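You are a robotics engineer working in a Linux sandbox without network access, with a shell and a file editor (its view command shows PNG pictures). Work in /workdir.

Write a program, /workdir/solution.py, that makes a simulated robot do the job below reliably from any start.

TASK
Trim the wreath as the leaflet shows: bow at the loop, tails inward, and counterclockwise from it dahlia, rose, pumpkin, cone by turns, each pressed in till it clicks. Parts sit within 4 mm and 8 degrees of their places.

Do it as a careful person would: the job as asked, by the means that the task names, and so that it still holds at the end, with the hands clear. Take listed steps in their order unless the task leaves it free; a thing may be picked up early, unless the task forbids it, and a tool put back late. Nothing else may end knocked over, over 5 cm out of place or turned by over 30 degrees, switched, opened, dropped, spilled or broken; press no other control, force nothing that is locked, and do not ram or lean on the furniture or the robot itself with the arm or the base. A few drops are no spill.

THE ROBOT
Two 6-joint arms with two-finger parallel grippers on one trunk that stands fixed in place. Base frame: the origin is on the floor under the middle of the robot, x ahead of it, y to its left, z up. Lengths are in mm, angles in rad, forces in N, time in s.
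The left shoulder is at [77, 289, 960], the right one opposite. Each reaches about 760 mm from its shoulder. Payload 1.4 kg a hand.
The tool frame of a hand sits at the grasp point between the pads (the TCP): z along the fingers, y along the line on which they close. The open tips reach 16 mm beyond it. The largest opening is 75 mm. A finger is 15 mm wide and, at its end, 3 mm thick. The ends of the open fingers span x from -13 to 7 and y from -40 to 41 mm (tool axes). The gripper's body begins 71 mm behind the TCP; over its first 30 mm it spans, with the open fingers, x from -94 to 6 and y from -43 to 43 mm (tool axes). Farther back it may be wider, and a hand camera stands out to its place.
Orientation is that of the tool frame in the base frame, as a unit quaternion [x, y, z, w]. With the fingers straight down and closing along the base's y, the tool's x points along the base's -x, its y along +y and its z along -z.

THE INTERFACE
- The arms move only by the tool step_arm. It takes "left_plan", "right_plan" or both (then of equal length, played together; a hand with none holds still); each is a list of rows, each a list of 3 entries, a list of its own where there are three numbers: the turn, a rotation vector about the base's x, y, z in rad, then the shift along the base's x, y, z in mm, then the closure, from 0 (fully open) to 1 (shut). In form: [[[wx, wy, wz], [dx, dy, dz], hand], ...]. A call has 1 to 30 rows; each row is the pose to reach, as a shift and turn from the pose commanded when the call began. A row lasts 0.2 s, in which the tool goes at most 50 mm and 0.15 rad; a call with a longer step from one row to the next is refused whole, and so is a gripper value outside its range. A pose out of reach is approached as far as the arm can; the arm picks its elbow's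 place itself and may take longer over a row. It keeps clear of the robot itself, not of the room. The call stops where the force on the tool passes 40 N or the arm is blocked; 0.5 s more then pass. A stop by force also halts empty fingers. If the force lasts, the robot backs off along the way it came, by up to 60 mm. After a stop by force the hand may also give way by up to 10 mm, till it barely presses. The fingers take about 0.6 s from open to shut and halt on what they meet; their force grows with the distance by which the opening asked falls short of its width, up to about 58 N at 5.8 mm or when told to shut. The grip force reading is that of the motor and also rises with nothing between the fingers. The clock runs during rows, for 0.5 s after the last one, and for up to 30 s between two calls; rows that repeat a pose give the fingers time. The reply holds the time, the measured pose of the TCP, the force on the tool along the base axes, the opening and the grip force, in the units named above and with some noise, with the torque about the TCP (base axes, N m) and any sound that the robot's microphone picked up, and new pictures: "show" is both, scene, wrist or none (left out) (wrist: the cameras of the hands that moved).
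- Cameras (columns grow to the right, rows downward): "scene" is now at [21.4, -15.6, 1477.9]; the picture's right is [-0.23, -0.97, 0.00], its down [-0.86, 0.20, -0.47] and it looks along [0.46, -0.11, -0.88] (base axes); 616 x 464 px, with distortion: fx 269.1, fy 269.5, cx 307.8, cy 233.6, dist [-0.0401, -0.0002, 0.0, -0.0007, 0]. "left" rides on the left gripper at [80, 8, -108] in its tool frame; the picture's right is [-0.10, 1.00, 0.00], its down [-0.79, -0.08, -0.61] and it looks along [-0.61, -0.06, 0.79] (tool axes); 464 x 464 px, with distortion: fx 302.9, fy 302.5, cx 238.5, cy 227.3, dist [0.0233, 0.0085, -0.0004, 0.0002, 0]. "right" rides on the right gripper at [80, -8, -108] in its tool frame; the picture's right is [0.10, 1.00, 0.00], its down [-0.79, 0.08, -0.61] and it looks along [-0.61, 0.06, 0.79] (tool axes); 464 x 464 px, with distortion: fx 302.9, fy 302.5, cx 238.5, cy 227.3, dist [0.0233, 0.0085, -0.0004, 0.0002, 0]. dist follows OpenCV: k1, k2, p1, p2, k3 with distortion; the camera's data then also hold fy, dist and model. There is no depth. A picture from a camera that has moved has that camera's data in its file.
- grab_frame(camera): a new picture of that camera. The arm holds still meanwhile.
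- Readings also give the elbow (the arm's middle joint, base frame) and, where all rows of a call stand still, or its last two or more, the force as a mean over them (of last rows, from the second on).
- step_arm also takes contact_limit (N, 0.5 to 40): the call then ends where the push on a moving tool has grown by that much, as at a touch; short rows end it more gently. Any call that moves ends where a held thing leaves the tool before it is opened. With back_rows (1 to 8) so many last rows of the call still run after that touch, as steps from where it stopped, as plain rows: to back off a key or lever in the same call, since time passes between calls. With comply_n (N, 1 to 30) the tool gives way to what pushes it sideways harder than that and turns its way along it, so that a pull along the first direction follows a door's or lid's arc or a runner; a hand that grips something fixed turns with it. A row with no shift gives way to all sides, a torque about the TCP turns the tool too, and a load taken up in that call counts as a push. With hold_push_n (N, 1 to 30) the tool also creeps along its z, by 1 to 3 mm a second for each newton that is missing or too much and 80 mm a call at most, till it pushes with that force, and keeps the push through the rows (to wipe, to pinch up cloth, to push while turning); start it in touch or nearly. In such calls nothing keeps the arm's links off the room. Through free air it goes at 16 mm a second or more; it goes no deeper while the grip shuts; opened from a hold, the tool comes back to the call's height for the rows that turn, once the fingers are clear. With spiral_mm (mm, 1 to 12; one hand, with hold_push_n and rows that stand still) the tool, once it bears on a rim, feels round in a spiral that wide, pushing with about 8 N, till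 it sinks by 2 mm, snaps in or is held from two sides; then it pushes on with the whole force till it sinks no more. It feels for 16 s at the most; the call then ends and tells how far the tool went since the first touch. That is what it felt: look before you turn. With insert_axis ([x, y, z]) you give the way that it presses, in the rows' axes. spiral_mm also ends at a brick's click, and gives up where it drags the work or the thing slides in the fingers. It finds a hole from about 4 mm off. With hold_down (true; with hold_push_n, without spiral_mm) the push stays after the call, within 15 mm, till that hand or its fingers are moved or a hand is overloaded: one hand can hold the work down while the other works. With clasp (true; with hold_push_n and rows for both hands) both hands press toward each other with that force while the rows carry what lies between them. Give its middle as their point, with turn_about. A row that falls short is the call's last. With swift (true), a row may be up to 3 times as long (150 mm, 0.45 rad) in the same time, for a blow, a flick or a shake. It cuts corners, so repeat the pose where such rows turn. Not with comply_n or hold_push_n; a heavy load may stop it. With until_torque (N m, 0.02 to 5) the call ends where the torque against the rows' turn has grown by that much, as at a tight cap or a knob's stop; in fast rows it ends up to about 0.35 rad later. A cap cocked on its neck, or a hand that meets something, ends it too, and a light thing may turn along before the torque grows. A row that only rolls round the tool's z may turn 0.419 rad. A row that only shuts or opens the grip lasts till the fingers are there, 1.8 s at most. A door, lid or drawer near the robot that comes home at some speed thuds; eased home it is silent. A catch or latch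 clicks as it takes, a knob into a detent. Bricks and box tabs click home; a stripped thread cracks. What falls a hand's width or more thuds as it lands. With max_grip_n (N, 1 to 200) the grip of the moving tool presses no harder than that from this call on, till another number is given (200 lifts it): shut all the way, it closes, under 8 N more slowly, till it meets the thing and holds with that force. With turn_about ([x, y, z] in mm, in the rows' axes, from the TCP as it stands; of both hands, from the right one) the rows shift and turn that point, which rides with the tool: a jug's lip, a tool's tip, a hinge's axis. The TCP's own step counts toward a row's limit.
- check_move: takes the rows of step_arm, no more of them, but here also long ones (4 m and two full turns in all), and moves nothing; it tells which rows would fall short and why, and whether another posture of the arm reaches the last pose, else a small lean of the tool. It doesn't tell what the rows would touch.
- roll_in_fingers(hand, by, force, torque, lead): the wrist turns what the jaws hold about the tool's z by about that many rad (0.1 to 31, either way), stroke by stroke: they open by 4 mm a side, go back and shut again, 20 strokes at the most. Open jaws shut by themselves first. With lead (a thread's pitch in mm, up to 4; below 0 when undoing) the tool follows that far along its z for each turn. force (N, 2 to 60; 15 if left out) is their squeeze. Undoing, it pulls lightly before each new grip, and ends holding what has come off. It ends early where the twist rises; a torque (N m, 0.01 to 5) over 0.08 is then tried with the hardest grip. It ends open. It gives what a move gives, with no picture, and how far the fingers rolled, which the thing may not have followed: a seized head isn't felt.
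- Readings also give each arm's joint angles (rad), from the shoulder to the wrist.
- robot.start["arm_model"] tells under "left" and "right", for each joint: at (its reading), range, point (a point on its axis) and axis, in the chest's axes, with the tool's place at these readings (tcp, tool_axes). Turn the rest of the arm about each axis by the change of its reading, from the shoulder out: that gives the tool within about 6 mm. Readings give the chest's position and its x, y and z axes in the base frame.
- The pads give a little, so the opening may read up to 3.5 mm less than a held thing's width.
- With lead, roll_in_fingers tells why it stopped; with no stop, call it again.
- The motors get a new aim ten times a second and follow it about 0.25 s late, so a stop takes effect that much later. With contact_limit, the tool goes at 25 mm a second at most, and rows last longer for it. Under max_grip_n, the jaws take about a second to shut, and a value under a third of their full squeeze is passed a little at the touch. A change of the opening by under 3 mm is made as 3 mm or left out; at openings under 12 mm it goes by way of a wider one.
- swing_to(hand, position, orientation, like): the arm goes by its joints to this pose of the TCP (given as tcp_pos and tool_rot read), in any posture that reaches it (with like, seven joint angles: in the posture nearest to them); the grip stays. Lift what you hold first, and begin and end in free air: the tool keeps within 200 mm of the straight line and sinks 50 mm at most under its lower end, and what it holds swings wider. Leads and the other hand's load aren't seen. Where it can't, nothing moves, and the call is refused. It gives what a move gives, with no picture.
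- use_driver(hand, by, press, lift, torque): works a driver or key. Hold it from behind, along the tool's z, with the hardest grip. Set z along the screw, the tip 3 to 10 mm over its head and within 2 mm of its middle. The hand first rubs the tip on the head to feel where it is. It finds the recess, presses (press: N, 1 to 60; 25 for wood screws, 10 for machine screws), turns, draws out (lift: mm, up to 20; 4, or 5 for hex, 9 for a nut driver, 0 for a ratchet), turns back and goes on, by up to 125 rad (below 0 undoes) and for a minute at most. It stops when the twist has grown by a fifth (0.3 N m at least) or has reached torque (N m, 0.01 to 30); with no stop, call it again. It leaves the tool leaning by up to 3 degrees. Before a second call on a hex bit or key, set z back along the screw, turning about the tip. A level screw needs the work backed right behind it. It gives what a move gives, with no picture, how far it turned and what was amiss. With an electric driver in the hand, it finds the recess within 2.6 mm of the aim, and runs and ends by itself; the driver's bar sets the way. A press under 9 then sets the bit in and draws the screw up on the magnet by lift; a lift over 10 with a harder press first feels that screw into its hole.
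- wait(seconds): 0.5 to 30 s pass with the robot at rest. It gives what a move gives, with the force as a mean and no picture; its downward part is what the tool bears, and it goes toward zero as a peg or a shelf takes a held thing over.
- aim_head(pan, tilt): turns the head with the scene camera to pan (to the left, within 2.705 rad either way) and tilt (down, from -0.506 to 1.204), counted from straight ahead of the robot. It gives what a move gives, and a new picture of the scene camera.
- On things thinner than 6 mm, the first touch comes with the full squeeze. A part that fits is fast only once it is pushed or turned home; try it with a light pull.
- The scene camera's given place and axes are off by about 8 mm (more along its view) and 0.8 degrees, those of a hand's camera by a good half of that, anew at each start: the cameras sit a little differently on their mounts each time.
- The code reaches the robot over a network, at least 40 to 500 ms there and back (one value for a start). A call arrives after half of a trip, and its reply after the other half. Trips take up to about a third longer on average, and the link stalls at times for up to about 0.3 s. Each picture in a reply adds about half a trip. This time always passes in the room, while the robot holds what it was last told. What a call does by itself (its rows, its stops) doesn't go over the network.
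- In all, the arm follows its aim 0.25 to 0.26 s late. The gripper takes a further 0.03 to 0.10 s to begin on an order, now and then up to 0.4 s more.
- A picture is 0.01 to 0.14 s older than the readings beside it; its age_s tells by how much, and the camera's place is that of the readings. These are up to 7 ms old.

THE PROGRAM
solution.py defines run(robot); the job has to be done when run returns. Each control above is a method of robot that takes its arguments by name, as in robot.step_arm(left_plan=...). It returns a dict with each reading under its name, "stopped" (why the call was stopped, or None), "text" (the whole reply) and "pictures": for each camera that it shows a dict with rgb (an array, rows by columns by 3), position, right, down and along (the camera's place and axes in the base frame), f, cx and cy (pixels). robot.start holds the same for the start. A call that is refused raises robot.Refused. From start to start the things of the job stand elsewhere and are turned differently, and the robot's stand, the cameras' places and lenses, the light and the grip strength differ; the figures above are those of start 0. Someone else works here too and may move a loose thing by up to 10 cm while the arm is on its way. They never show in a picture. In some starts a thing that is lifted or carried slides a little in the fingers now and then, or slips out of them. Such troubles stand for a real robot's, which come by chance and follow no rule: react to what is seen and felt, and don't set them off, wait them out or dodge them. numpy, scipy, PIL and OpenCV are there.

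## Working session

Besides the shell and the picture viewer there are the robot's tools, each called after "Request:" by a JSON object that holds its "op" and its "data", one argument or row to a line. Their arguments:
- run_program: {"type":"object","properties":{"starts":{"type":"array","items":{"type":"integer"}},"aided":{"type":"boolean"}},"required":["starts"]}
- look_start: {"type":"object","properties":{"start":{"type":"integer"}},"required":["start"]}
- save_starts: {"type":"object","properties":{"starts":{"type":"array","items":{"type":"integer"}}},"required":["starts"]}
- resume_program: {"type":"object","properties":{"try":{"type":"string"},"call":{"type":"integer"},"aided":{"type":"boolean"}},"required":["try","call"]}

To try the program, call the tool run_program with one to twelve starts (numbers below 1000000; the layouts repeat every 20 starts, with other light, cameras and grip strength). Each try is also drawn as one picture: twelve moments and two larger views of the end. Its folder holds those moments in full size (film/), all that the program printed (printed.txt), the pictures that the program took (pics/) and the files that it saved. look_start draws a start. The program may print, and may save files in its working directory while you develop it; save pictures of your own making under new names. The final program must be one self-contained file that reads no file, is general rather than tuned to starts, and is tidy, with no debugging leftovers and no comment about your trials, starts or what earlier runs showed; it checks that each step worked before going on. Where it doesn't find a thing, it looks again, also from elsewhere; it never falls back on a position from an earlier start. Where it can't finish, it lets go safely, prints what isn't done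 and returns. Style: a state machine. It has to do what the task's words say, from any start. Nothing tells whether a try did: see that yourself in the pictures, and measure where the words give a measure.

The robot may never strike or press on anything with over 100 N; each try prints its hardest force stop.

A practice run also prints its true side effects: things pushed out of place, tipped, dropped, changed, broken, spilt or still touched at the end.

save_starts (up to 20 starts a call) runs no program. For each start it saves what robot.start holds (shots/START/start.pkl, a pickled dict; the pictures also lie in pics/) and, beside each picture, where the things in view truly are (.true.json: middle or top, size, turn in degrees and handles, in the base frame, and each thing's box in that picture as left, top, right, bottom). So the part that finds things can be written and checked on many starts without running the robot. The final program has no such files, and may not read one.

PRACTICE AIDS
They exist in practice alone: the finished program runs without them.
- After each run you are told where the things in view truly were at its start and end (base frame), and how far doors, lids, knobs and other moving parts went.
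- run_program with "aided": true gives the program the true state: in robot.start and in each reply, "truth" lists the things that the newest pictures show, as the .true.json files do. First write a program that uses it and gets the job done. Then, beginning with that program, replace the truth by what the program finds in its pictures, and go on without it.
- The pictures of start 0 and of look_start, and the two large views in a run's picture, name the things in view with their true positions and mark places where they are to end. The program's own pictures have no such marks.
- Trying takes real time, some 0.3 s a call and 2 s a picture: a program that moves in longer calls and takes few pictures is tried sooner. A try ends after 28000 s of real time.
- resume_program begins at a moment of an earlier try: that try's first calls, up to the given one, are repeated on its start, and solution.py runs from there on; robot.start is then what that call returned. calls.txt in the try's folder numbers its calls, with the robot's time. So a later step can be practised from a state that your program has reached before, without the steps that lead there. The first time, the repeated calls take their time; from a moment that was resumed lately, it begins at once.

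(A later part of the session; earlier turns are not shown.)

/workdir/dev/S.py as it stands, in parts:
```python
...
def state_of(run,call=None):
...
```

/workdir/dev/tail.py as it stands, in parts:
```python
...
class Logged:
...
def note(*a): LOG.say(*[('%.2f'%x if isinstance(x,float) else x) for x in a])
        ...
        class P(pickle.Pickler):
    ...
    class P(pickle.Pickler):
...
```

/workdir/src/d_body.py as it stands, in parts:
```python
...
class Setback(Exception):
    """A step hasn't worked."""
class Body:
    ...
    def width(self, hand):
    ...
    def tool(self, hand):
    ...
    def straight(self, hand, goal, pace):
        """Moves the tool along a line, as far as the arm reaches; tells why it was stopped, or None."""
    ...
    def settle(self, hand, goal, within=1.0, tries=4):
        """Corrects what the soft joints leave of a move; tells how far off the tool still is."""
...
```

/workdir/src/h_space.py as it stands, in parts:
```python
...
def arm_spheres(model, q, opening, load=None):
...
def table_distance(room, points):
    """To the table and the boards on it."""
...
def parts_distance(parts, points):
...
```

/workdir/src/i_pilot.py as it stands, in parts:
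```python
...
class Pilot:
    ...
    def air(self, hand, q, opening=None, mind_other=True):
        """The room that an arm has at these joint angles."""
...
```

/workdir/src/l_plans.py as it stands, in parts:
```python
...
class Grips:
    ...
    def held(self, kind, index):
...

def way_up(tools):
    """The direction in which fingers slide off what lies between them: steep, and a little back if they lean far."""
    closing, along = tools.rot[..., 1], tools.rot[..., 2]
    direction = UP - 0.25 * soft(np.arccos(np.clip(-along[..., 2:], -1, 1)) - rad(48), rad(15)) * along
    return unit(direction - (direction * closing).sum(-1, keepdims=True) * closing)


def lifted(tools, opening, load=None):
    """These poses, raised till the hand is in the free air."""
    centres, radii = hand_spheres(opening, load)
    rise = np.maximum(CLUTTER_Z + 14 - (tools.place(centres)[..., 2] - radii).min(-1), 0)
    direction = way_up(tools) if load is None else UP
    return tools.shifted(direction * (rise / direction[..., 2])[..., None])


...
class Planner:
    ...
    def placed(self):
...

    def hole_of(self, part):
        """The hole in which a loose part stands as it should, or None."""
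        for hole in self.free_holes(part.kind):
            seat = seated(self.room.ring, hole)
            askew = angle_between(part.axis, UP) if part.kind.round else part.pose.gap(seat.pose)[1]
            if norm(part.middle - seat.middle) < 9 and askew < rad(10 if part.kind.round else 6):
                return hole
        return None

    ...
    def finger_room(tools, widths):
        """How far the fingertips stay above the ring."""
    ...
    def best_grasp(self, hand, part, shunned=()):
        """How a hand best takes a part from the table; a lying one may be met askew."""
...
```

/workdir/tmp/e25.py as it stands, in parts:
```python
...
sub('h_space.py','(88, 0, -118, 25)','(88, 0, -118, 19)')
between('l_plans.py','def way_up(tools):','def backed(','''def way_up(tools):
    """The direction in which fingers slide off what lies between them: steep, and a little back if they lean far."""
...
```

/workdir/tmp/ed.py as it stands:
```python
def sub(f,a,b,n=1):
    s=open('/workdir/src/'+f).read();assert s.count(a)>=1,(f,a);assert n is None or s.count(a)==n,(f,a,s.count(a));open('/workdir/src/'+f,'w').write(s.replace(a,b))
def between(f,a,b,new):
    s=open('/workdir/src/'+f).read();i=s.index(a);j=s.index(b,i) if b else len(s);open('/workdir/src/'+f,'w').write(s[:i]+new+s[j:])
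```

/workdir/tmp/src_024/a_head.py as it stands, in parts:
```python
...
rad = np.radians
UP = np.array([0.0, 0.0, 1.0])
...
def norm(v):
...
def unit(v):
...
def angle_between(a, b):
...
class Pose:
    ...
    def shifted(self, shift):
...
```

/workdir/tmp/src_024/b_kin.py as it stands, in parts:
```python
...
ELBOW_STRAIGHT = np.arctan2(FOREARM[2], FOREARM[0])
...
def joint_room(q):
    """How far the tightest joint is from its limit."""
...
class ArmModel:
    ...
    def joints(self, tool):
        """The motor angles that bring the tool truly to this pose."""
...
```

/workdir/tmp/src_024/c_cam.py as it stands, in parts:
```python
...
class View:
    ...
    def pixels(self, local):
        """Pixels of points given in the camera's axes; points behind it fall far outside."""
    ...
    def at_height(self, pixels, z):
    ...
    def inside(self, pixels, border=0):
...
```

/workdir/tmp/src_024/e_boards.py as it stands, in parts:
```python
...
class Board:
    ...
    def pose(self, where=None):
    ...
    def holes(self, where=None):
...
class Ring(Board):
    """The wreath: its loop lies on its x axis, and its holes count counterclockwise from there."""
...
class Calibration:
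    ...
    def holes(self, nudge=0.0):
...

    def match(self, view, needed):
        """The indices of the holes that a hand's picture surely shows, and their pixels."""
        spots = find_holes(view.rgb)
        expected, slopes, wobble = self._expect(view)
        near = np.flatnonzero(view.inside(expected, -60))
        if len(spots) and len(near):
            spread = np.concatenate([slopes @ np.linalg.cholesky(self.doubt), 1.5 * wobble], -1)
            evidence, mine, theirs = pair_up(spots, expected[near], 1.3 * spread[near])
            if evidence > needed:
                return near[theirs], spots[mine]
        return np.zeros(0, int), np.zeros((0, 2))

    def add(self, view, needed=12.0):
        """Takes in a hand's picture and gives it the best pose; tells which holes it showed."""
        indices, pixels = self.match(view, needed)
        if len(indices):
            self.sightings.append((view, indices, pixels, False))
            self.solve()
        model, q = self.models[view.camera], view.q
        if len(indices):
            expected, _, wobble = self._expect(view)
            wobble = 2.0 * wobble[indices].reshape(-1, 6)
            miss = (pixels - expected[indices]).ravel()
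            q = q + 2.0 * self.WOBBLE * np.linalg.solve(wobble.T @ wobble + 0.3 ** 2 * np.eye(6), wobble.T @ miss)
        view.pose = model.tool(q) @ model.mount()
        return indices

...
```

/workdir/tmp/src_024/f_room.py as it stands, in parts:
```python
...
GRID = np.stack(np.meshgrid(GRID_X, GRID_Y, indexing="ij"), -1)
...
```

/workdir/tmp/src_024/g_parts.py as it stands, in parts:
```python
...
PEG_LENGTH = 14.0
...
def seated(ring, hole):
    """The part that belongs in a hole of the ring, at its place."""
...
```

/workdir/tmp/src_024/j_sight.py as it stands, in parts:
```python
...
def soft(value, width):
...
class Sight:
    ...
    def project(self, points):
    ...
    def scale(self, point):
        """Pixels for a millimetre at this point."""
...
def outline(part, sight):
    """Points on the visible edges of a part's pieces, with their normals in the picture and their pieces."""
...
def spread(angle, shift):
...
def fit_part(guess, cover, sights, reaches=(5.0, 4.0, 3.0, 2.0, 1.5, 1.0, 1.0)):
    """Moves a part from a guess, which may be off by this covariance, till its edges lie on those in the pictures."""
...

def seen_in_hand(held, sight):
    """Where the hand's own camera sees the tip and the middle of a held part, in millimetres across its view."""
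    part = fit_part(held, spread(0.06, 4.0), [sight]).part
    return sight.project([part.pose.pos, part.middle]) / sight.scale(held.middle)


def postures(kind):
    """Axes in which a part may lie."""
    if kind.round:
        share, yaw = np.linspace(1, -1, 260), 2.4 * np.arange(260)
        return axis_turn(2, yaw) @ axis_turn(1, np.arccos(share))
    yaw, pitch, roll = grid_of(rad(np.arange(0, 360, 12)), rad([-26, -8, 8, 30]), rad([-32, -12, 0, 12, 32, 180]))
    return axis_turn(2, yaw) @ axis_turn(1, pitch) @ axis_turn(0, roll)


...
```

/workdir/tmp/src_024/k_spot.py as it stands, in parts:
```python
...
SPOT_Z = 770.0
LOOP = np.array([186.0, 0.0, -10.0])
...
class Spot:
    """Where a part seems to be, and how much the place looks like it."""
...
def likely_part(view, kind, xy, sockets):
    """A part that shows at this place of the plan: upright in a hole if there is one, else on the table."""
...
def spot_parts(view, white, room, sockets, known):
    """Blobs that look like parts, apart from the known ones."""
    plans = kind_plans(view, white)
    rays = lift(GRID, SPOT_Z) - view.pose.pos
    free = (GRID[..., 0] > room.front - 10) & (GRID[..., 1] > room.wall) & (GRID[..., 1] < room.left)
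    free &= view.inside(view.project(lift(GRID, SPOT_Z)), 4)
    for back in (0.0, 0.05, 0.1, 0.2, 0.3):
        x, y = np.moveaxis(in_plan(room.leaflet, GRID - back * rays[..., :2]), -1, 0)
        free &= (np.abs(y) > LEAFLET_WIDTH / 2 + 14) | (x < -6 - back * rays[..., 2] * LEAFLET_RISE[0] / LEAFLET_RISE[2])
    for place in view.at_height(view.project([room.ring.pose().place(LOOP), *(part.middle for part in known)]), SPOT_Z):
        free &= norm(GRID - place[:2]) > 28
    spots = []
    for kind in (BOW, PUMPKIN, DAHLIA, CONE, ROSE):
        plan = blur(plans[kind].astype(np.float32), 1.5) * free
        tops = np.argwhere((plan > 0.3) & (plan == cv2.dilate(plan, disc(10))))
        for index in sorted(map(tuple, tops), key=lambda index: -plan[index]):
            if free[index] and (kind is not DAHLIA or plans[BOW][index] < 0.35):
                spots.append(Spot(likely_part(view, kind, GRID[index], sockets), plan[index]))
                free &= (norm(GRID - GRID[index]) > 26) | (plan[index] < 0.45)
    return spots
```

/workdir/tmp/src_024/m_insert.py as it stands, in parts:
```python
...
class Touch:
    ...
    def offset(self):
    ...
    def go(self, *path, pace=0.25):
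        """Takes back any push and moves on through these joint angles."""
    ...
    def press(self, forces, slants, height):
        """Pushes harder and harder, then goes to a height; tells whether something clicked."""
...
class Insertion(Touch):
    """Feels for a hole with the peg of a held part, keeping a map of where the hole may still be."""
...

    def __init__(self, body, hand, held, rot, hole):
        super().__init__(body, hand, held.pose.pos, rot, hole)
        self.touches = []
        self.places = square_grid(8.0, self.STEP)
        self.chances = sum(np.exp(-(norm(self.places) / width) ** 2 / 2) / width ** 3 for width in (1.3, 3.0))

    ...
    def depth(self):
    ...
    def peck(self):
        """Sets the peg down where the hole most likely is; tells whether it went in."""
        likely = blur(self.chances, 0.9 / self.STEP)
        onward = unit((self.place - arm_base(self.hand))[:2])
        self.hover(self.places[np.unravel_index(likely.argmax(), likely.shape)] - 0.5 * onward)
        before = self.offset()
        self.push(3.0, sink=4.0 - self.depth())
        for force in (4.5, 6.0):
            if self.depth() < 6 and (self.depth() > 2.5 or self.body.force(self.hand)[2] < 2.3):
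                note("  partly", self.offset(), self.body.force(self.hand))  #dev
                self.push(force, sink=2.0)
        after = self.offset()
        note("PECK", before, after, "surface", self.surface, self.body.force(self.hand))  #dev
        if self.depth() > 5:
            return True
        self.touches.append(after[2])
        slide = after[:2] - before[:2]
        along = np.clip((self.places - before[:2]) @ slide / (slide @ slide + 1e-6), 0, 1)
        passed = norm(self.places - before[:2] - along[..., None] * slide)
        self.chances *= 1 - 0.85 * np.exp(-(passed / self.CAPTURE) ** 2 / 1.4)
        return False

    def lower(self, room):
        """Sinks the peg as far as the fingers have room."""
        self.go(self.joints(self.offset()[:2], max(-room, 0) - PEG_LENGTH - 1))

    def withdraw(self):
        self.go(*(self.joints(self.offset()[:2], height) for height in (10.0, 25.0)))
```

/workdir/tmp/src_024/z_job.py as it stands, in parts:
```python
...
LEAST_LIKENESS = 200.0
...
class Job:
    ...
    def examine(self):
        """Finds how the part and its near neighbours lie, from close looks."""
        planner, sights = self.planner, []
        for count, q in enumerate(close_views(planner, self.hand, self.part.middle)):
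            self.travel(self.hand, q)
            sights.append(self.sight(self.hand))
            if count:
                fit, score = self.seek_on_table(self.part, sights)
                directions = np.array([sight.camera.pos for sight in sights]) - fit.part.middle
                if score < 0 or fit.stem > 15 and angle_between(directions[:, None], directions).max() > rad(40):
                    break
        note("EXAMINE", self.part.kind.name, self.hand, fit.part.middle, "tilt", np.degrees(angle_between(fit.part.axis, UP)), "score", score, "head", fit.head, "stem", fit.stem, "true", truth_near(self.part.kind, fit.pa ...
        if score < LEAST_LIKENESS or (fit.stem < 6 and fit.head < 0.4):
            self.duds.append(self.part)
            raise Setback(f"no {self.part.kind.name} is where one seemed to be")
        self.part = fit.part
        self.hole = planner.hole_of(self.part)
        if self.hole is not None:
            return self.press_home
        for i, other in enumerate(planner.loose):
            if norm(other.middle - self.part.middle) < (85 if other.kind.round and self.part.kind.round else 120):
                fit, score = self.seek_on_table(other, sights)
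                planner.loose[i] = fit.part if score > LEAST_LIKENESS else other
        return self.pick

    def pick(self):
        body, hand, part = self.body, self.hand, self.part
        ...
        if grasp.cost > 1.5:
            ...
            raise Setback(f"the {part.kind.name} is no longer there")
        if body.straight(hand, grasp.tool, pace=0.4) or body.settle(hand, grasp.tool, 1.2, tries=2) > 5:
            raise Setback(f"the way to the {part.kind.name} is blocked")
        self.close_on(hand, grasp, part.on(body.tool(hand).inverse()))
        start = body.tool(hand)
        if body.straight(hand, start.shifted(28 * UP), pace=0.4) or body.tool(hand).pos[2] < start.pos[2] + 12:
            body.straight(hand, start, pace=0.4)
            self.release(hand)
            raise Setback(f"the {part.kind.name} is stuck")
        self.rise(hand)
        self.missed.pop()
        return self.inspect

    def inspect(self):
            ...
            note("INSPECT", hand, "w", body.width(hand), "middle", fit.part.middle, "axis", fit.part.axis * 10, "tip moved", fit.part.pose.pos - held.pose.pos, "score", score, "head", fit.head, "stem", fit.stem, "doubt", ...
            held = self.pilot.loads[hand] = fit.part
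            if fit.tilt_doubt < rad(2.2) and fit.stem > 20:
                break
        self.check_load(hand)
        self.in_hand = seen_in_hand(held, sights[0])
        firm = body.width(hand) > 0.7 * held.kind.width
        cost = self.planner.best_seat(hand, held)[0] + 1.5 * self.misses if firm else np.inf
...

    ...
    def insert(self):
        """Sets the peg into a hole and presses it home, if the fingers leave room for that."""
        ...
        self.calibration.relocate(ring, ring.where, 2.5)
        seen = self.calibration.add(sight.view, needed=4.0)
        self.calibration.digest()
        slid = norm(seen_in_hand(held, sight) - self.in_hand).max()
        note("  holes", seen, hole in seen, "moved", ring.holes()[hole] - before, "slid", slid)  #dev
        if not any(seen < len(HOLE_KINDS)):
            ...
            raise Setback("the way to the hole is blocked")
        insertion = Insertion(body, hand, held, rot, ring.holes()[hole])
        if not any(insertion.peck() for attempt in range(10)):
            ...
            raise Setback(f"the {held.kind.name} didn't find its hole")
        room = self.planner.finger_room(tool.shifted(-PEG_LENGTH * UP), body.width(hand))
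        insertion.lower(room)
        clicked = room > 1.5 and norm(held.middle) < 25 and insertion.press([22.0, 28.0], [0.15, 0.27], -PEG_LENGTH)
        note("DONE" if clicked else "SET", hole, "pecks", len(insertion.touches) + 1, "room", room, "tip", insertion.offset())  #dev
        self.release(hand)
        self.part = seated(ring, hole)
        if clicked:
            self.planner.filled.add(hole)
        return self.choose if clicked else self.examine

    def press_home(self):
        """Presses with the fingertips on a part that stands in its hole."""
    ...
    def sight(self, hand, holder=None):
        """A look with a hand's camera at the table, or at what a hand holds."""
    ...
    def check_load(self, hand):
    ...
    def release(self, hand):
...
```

```bash
cd /workdir; cat > tmp/e26.py <<'EOF'
import sys;sys.path.insert(0,'tmp')
from ed import sub,between
between('l_plans.py','def way_up(tools):','def lifted(','''def way_up(tools, loaded=False):
    """The direction in which a hand rises: a little back if it leans far, and along its fingers' faces if it is empty."""
    closing, along = tools.rot[..., 1], tools.rot[..., 2]
    direction = UP - 0.35 * soft(angle_between(along, -UP) - rad(46), rad(15))[..., None] * along
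    return unit(direction if loaded else direction - (direction * closing).sum(-1, keepdims=True) * closing)


''')
sub('l_plans.py','direction = way_up(tools) if load is None else UP','direction = way_up(tools, load is not None)')
EOF
python3 tmp/e26.py; cat > tmp/r9.py <<'EOF'
import sys,glob,re;sys.path.insert(0,'/workdir/dev')
from S import *
for run,c in (('024_start4',157),('024_start16',78),('024_start9',275)):
    job=state_of(run,c);P=job.planner;hand=job.hand;part=job.part;kind=part.kind;model=job.body.models[hand]
    t=time.time();g=P.best_grasp(hand,part);print(run,'cost',g.cost,'t %.1f'%(time.time()-t))
    if np.isfinite(g.cost):
        q=model.joints(g.tool);c,r=arm_spheres(model,q,g.opening);td=table_distance(P.room,c)-r
        print('  lean',np.degrees(angle_between(g.tool.rot[:,2],-UP)),'held',g.held.middle,'open',g.opening,'elbow',q[2]-ELBOW_STRAIGHT,'room',joint_room(q),'tab',td.min(),td.argmin(),len(td),c[td.argmin()],'parts',(parts_distance(P.loose,c)-r).min())
        for t in (g.tool.shifted(28*UP),lifted(g.tool,g.opening),lifted(g.tool.shifted(28*UP),g.width,g.held)):
            q=model.joints(t);print('    ',t.pos-g.tool.pos,joint_room(q),job.pilot.air(hand,q,g.opening,False))
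EOF
python3 tmp/r9.py
```

```text
024_start4 cost 1.0523534333287607 t 0.3
  lean 54.960610202508185 held [ 0. -0.  8.] open 66.0 elbow 0.36279599252128525 room 0.14279599252128528 tab 6.700137456643887 98 110 [ 611.36 -402.84  769.31] parts 25.894359588623047
     [ 0.  0. 28.] 0.13883726776160465 -43.68779879665874
     [-19.2   -7.02  85.69] 0.34583658871671785 13.999975583857918
     [-15.69  -5.72  97.98] 0.26915354228824817 26.290882568815164
024_start16 cost 2.3230704282976236 t 0.4
  lean 59.997873318479485 held [-0.  -0.  11.5] open 66.0 elbow 0.47015400784159433 room 0.25015400784159436 tab -0.21959864739176282 98 110 [608.   432.55 758.78] parts 33.0
     [ 0.  0. 28.] 0.2606678834675068 -54.21959713443948
     [-24.45  -4.3   96.22] 0.5143218542665647 13.999975778404291
     [-17.47  -3.08  96.77] 0.4336912213900618 14.545537177422716
024_start9 cost 2.600386502515679 t 0.4
  lean 54.97254239581221 held [ 0.  -0.   8.5] open 58.0 elbow 0.39587164023475097 room 0.175871640234751 tab -0.5993782472775138 98 110 [607.85 246.4  776.4 ] parts 4.792036056518555
     [ 0.  0. 28.] 0.16744176312746006 -36.59937977632546
     [-18.47   3.26  78.6 ] 0.3860105907427984 13.999984155906986
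     [-16.49   2.91  98.15] 0.3140191191237619 33.5458552620795
```

```bash
cd /workdir; cat > tmp/e27.py <<'EOF'
import sys;sys.path.insert(0,'tmp')
from ed import sub,between
# covered holes
sub('e_boards.py','''    def match(self, view, needed):
        """The indices of the holes that a hand's picture surely shows, and their pixels."""''','''    def match(self, view, needed, covered):
        """The indices of the holes, apart from the covered ones, that a hand's picture surely shows, and their pixels."""''')
sub('e_boards.py','near = np.flatnonzero(view.inside(expected, -60))','near = np.setdiff1d(np.flatnonzero(view.inside(expected, -60)), list(covered))')
sub('e_boards.py','def add(self, view, needed=12.0):','def add(self, view, needed=12.0, covered=()):')
sub('e_boards.py','self.match(view, needed)','self.match(view, needed, covered)')
sub('z_job.py','self.calibration.add(sight.view, needed=4.0)','self.calibration.add(sight.view, 4.0, self.planner.filled)')
# slid
between('j_sight.py','def seen_in_hand(','def postures(','''class InHand:
    """Where a hand's own camera sees the tip and the middle of a held part, in millimetres across its view."""

    def __init__(self, held, sight):
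        fit = fit_part(held, spread(0.06, 4.0), [sight])
        self.stem = fit.stem
        self.places = sight.project([fit.part.pose.pos, fit.part.middle]) / sight.scale(held.middle)

    def slide(self, earlier):
        """How far the part has moved; its tip counts only where the stem shows about as well as it did."""
        tip, middle = norm(self.places - earlier.places)
        return max(tip if self.stem > 0.6 * earlier.stem > 4 else 0.0, middle - 0.5)


''')
between('z_job.py','            held = self.pilot.loads[hand] = fit.part\n','        firm = body','''            held = self.pilot.loads[hand] = fit.part
            self.in_hand = InHand(held, sights[0])
            if fit.tilt_doubt < rad(2.2) and fit.stem > 20 and (attempt or self.in_hand.stem > 8 and not self.misses):
                break
        self.check_load(hand)
''')
sub('z_job.py','slid = norm(seen_in_hand(held, sight) - self.in_hand).max()','slid = InHand(held, sight).slide(self.in_hand)')
sub('z_job.py','"slid", slid)  #dev','"slid", slid, "stems", InHand(held, sight).stem, self.in_hand.stem)  #dev')
# placed parts are never picked
sub('z_job.py','''        if score < LEAST_LIKENESS or (fit.stem < 6 and fit.head < 0.4):''','''        if score < LEAST_LIKENESS or (fit.stem < 6 and fit.head < 0.4) or planner.is_placed(fit.part):''')
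sub('l_plans.py','''    def hole_of(self, part):''','''    def is_placed(self, part):
        """Whether a part that was found is really one of those that are in."""
        return any(norm((part.middle - other.middle)[:2]) < 22 for other in self.placed())

    def hole_of(self, part):''')
sub('k_spot.py','''    for place in view.at_height(view.project([room.ring.pose().place(LOOP), *(part.middle for part in known)]), SPOT_Z):
        free &= norm(GRID - place[:2]) > 28
''','''    taken = [part.pose.place(height * UP) for part in known for height in (25.0, part.kind.corners[:, 2].max() - 10)]
    for place in view.at_height(view.project([room.ring.pose().place(LOOP), *taken]), SPOT_Z):
        free &= norm(GRID - place[:2]) > 28
    on_ring = Ring.outline(GRID - room.ring.where[:2]) < 8
''')
sub('k_spot.py','spots.append(Spot(likely_part(view, kind, GRID[index], sockets), plan[index]))','spots.append(Spot(likely_part(view, kind, GRID[index], sockets), plan[index] - 0.15 * on_ring[index]))')
# peg really in
sub('m_insert.py','''    def __init__(self, body, hand, held, rot, hole):
        super().__init__(body, hand, held.pose.pos, rot, hole)
''','''    def __init__(self, body, hand, held, rot, hole, deepest):
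        super().__init__(body, hand, held.pose.pos, rot, hole)
        self.deepest = deepest
''')
sub('m_insert.py','"""Sets the peg down where the hole most likely is; tells whether it went in."""','"""Sets the peg down where the hole most likely is and sinks it; tells whether it went in."""')
sub('m_insert.py','''        if self.depth() > 5:
            return True
        self.touches.append(after[2])
''','''        if self.depth() > 5:
            self.go(self.joints(after[:2], -self.deepest - 1))
            note("  lowered", self.offset(), "of", self.deepest)  #dev
            if self.depth() > min(7.0, self.deepest - 3):
                return True
        self.touches.append(after[2])
''')
between('m_insert.py','    def lower(self, room):','    def withdraw','')
between('z_job.py','        insertion = Insertion(','        note("DONE" if clicked else "SET"','''        room = self.planner.finger_room(tool.shifted(-PEG_LENGTH * UP), body.width(hand))
        insertion, clicks = Insertion(body, hand, held, rot, ring.holes()[hole], PEG_LENGTH + min(room, 0)), body.clicks
        if not any(insertion.peck() for attempt in range(10)):
            insertion.withdraw()
            self.misses += 1
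            raise Setback(f"the {held.kind.name} didn't find its hole")
        if room > 1.5 and norm(held.middle) < 25 and body.clicks == clicks:
            insertion.press([22.0, 28.0], [0.15, 0.27], -PEG_LENGTH)
        clicked = body.clicks > clicks
''')
sub('z_job.py','''        self.release(hand)
        self.part = seated(ring, hole)
        if clicked:
            self.planner.filled.add(hole)
''','''        if clicked:
            self.planner.filled.add(hole)
        self.release(hand)
        self.part = seated(ring, hole)
''')
# pick in two stages
sub('z_job.py','''        if body.straight(hand, grasp.tool, pace=0.4) or body.settle(hand, grasp.tool, 1.2, tries=2) > 5:
''','''        above = grasp.tool.shifted(45 * way_up(grasp.tool))
        if (body.straight(hand, above, pace=0.4) or body.settle(hand, above, 2.5, tries=1) > 12
                or body.straight(hand, grasp.tool, pace=0.3) or body.settle(hand, grasp.tool, 1.2, tries=2) > 5):
''')
sub('z_job.py','''        if body.straight(hand, start.shifted(28 * UP), pace=0.4) or body.tool(hand).pos[2] < start.pos[2] + 12:
''','''        if body.straight(hand, start.shifted(28 * UP), pace=0.3) or body.settle(hand, start.shifted(28 * UP), 10, tries=1) > 16:
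''')
EOF
python3 tmp/e27.py; grep -n "seen_in_hand\|MOST_ROWS" -r src dev tmp/*.py | head; python3 dev/build.py dev && echo ok; grep -h "slid" runs/024_start*/dev.txt | grep holes | sed 's/.*slid//' | sort -n | awk '{printf "%s ",$1}'
```

```text
tmp/e25.py:32:sub('d_body.py','''MOST_ROWS = 30
tmp/e27.py:12:between('j_sight.py','def seen_in_hand(','def postures(','''class InHand:
tmp/e27.py:33:sub('z_job.py','slid = norm(seen_in_hand(held, sight) - self.in_hand).max()','slid = InHand(held, sight).slide(self.in_hand)')
tmp/r8.py:12:        f=fit_part(held,spread(.06,4.),[s]);print(run,i,seen_in_hand(held,s).ravel(),'head %.2f stem %.1f'%(f.head,f.stem),'held',(s.project([held.pose.pos,held.middle])/s.scale(held.middle)).ravel())
ok
0.02 0.05 0.05 0.05 0.06 0.07 0.08 0.08 0.08 0.08 0.09 0.09 0.09 0.09 0.09 0.09 0.10 0.10 0.11 0.11 0.11 0.11 0.11 0.11 0.12 0.12 0.12 0.12 0.12 0.12 0.12 0.12 0.13 0.13 0.14 0.14 0.15 0.15 0.15 0.16 0.16 0.16 0.16 0.16 0.16 0.17 0.17 0.18 0.18 0.18 0.19 0.19 0.19 0.19 0.19 0.19 0.19 0.19 0.19 0.20 0.20 0.20 0.20 0.20 0.20 0.21 0.21 0.21 0.21 0.22 0.22 0.22 0.22 0.23 0.23 0.23 0.23 0.23 0.24 0.24 0.24 0.25 0.25 0.25 0.25 0.26 0.26 0.26 0.27 0.27 0.27 0.27 0.27 0.27 0.28 0.28 0.28 0.28 0.28 0.29 0.29 0.29 0.30 0.30 0.30 0.30 0.30 0.30 0.31 0.31 0.31 0.31 0.31 0.31 0.32 0.32 0.33 0.33 0.33 0.34 0.34 0.35 0.36 0.36 0.36 0.38 0.38 0.38 0.39 0.41 0.41 0.42 0.42 0.42 0.42 0.43 0.43 0.43 0.44 0.44 0.44 0.44 0.45 0.45 0.46 0.47 0.47 0.47 0.49 0.49 0.49 0.50 0.51 0.51 0.51 0.52 0.54 0.54 0.54 0.56 0.59 0.60 0.61 0.61 0.61 0.64 0.64 0.66 0.67 0.69 0.70 0.71 0.71 0.71 0.71 0.72 0.72 0.73 0.73 0.74 0.75 0.75 0.76 0.77 0.79 0.80 0.81 0.81 0.85 0.87 0.87 0.97 0.99 1.01 1.03 1.04 1.06 1.08 1.08 1.10 1.13 1.14 1.24 1.26 1.32 1.43 1.58 1.83 1.83 2.20 3.42 4.25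 4.38 4.47 4.59 4.89 5.01 5.02 5.55 
```

```bash
cd /workdir; ls STOP 2>/dev/null; cp -r src tmp/src_025; free -m; df -h /workdir | tail -1
```

```text
               total        used        free      shared  buff/cache   available
Mem:            3984         378        3439          13         421        3605
Swap:              0           0           0
/dev/vda        252G  8.0G   74G  10% /
```

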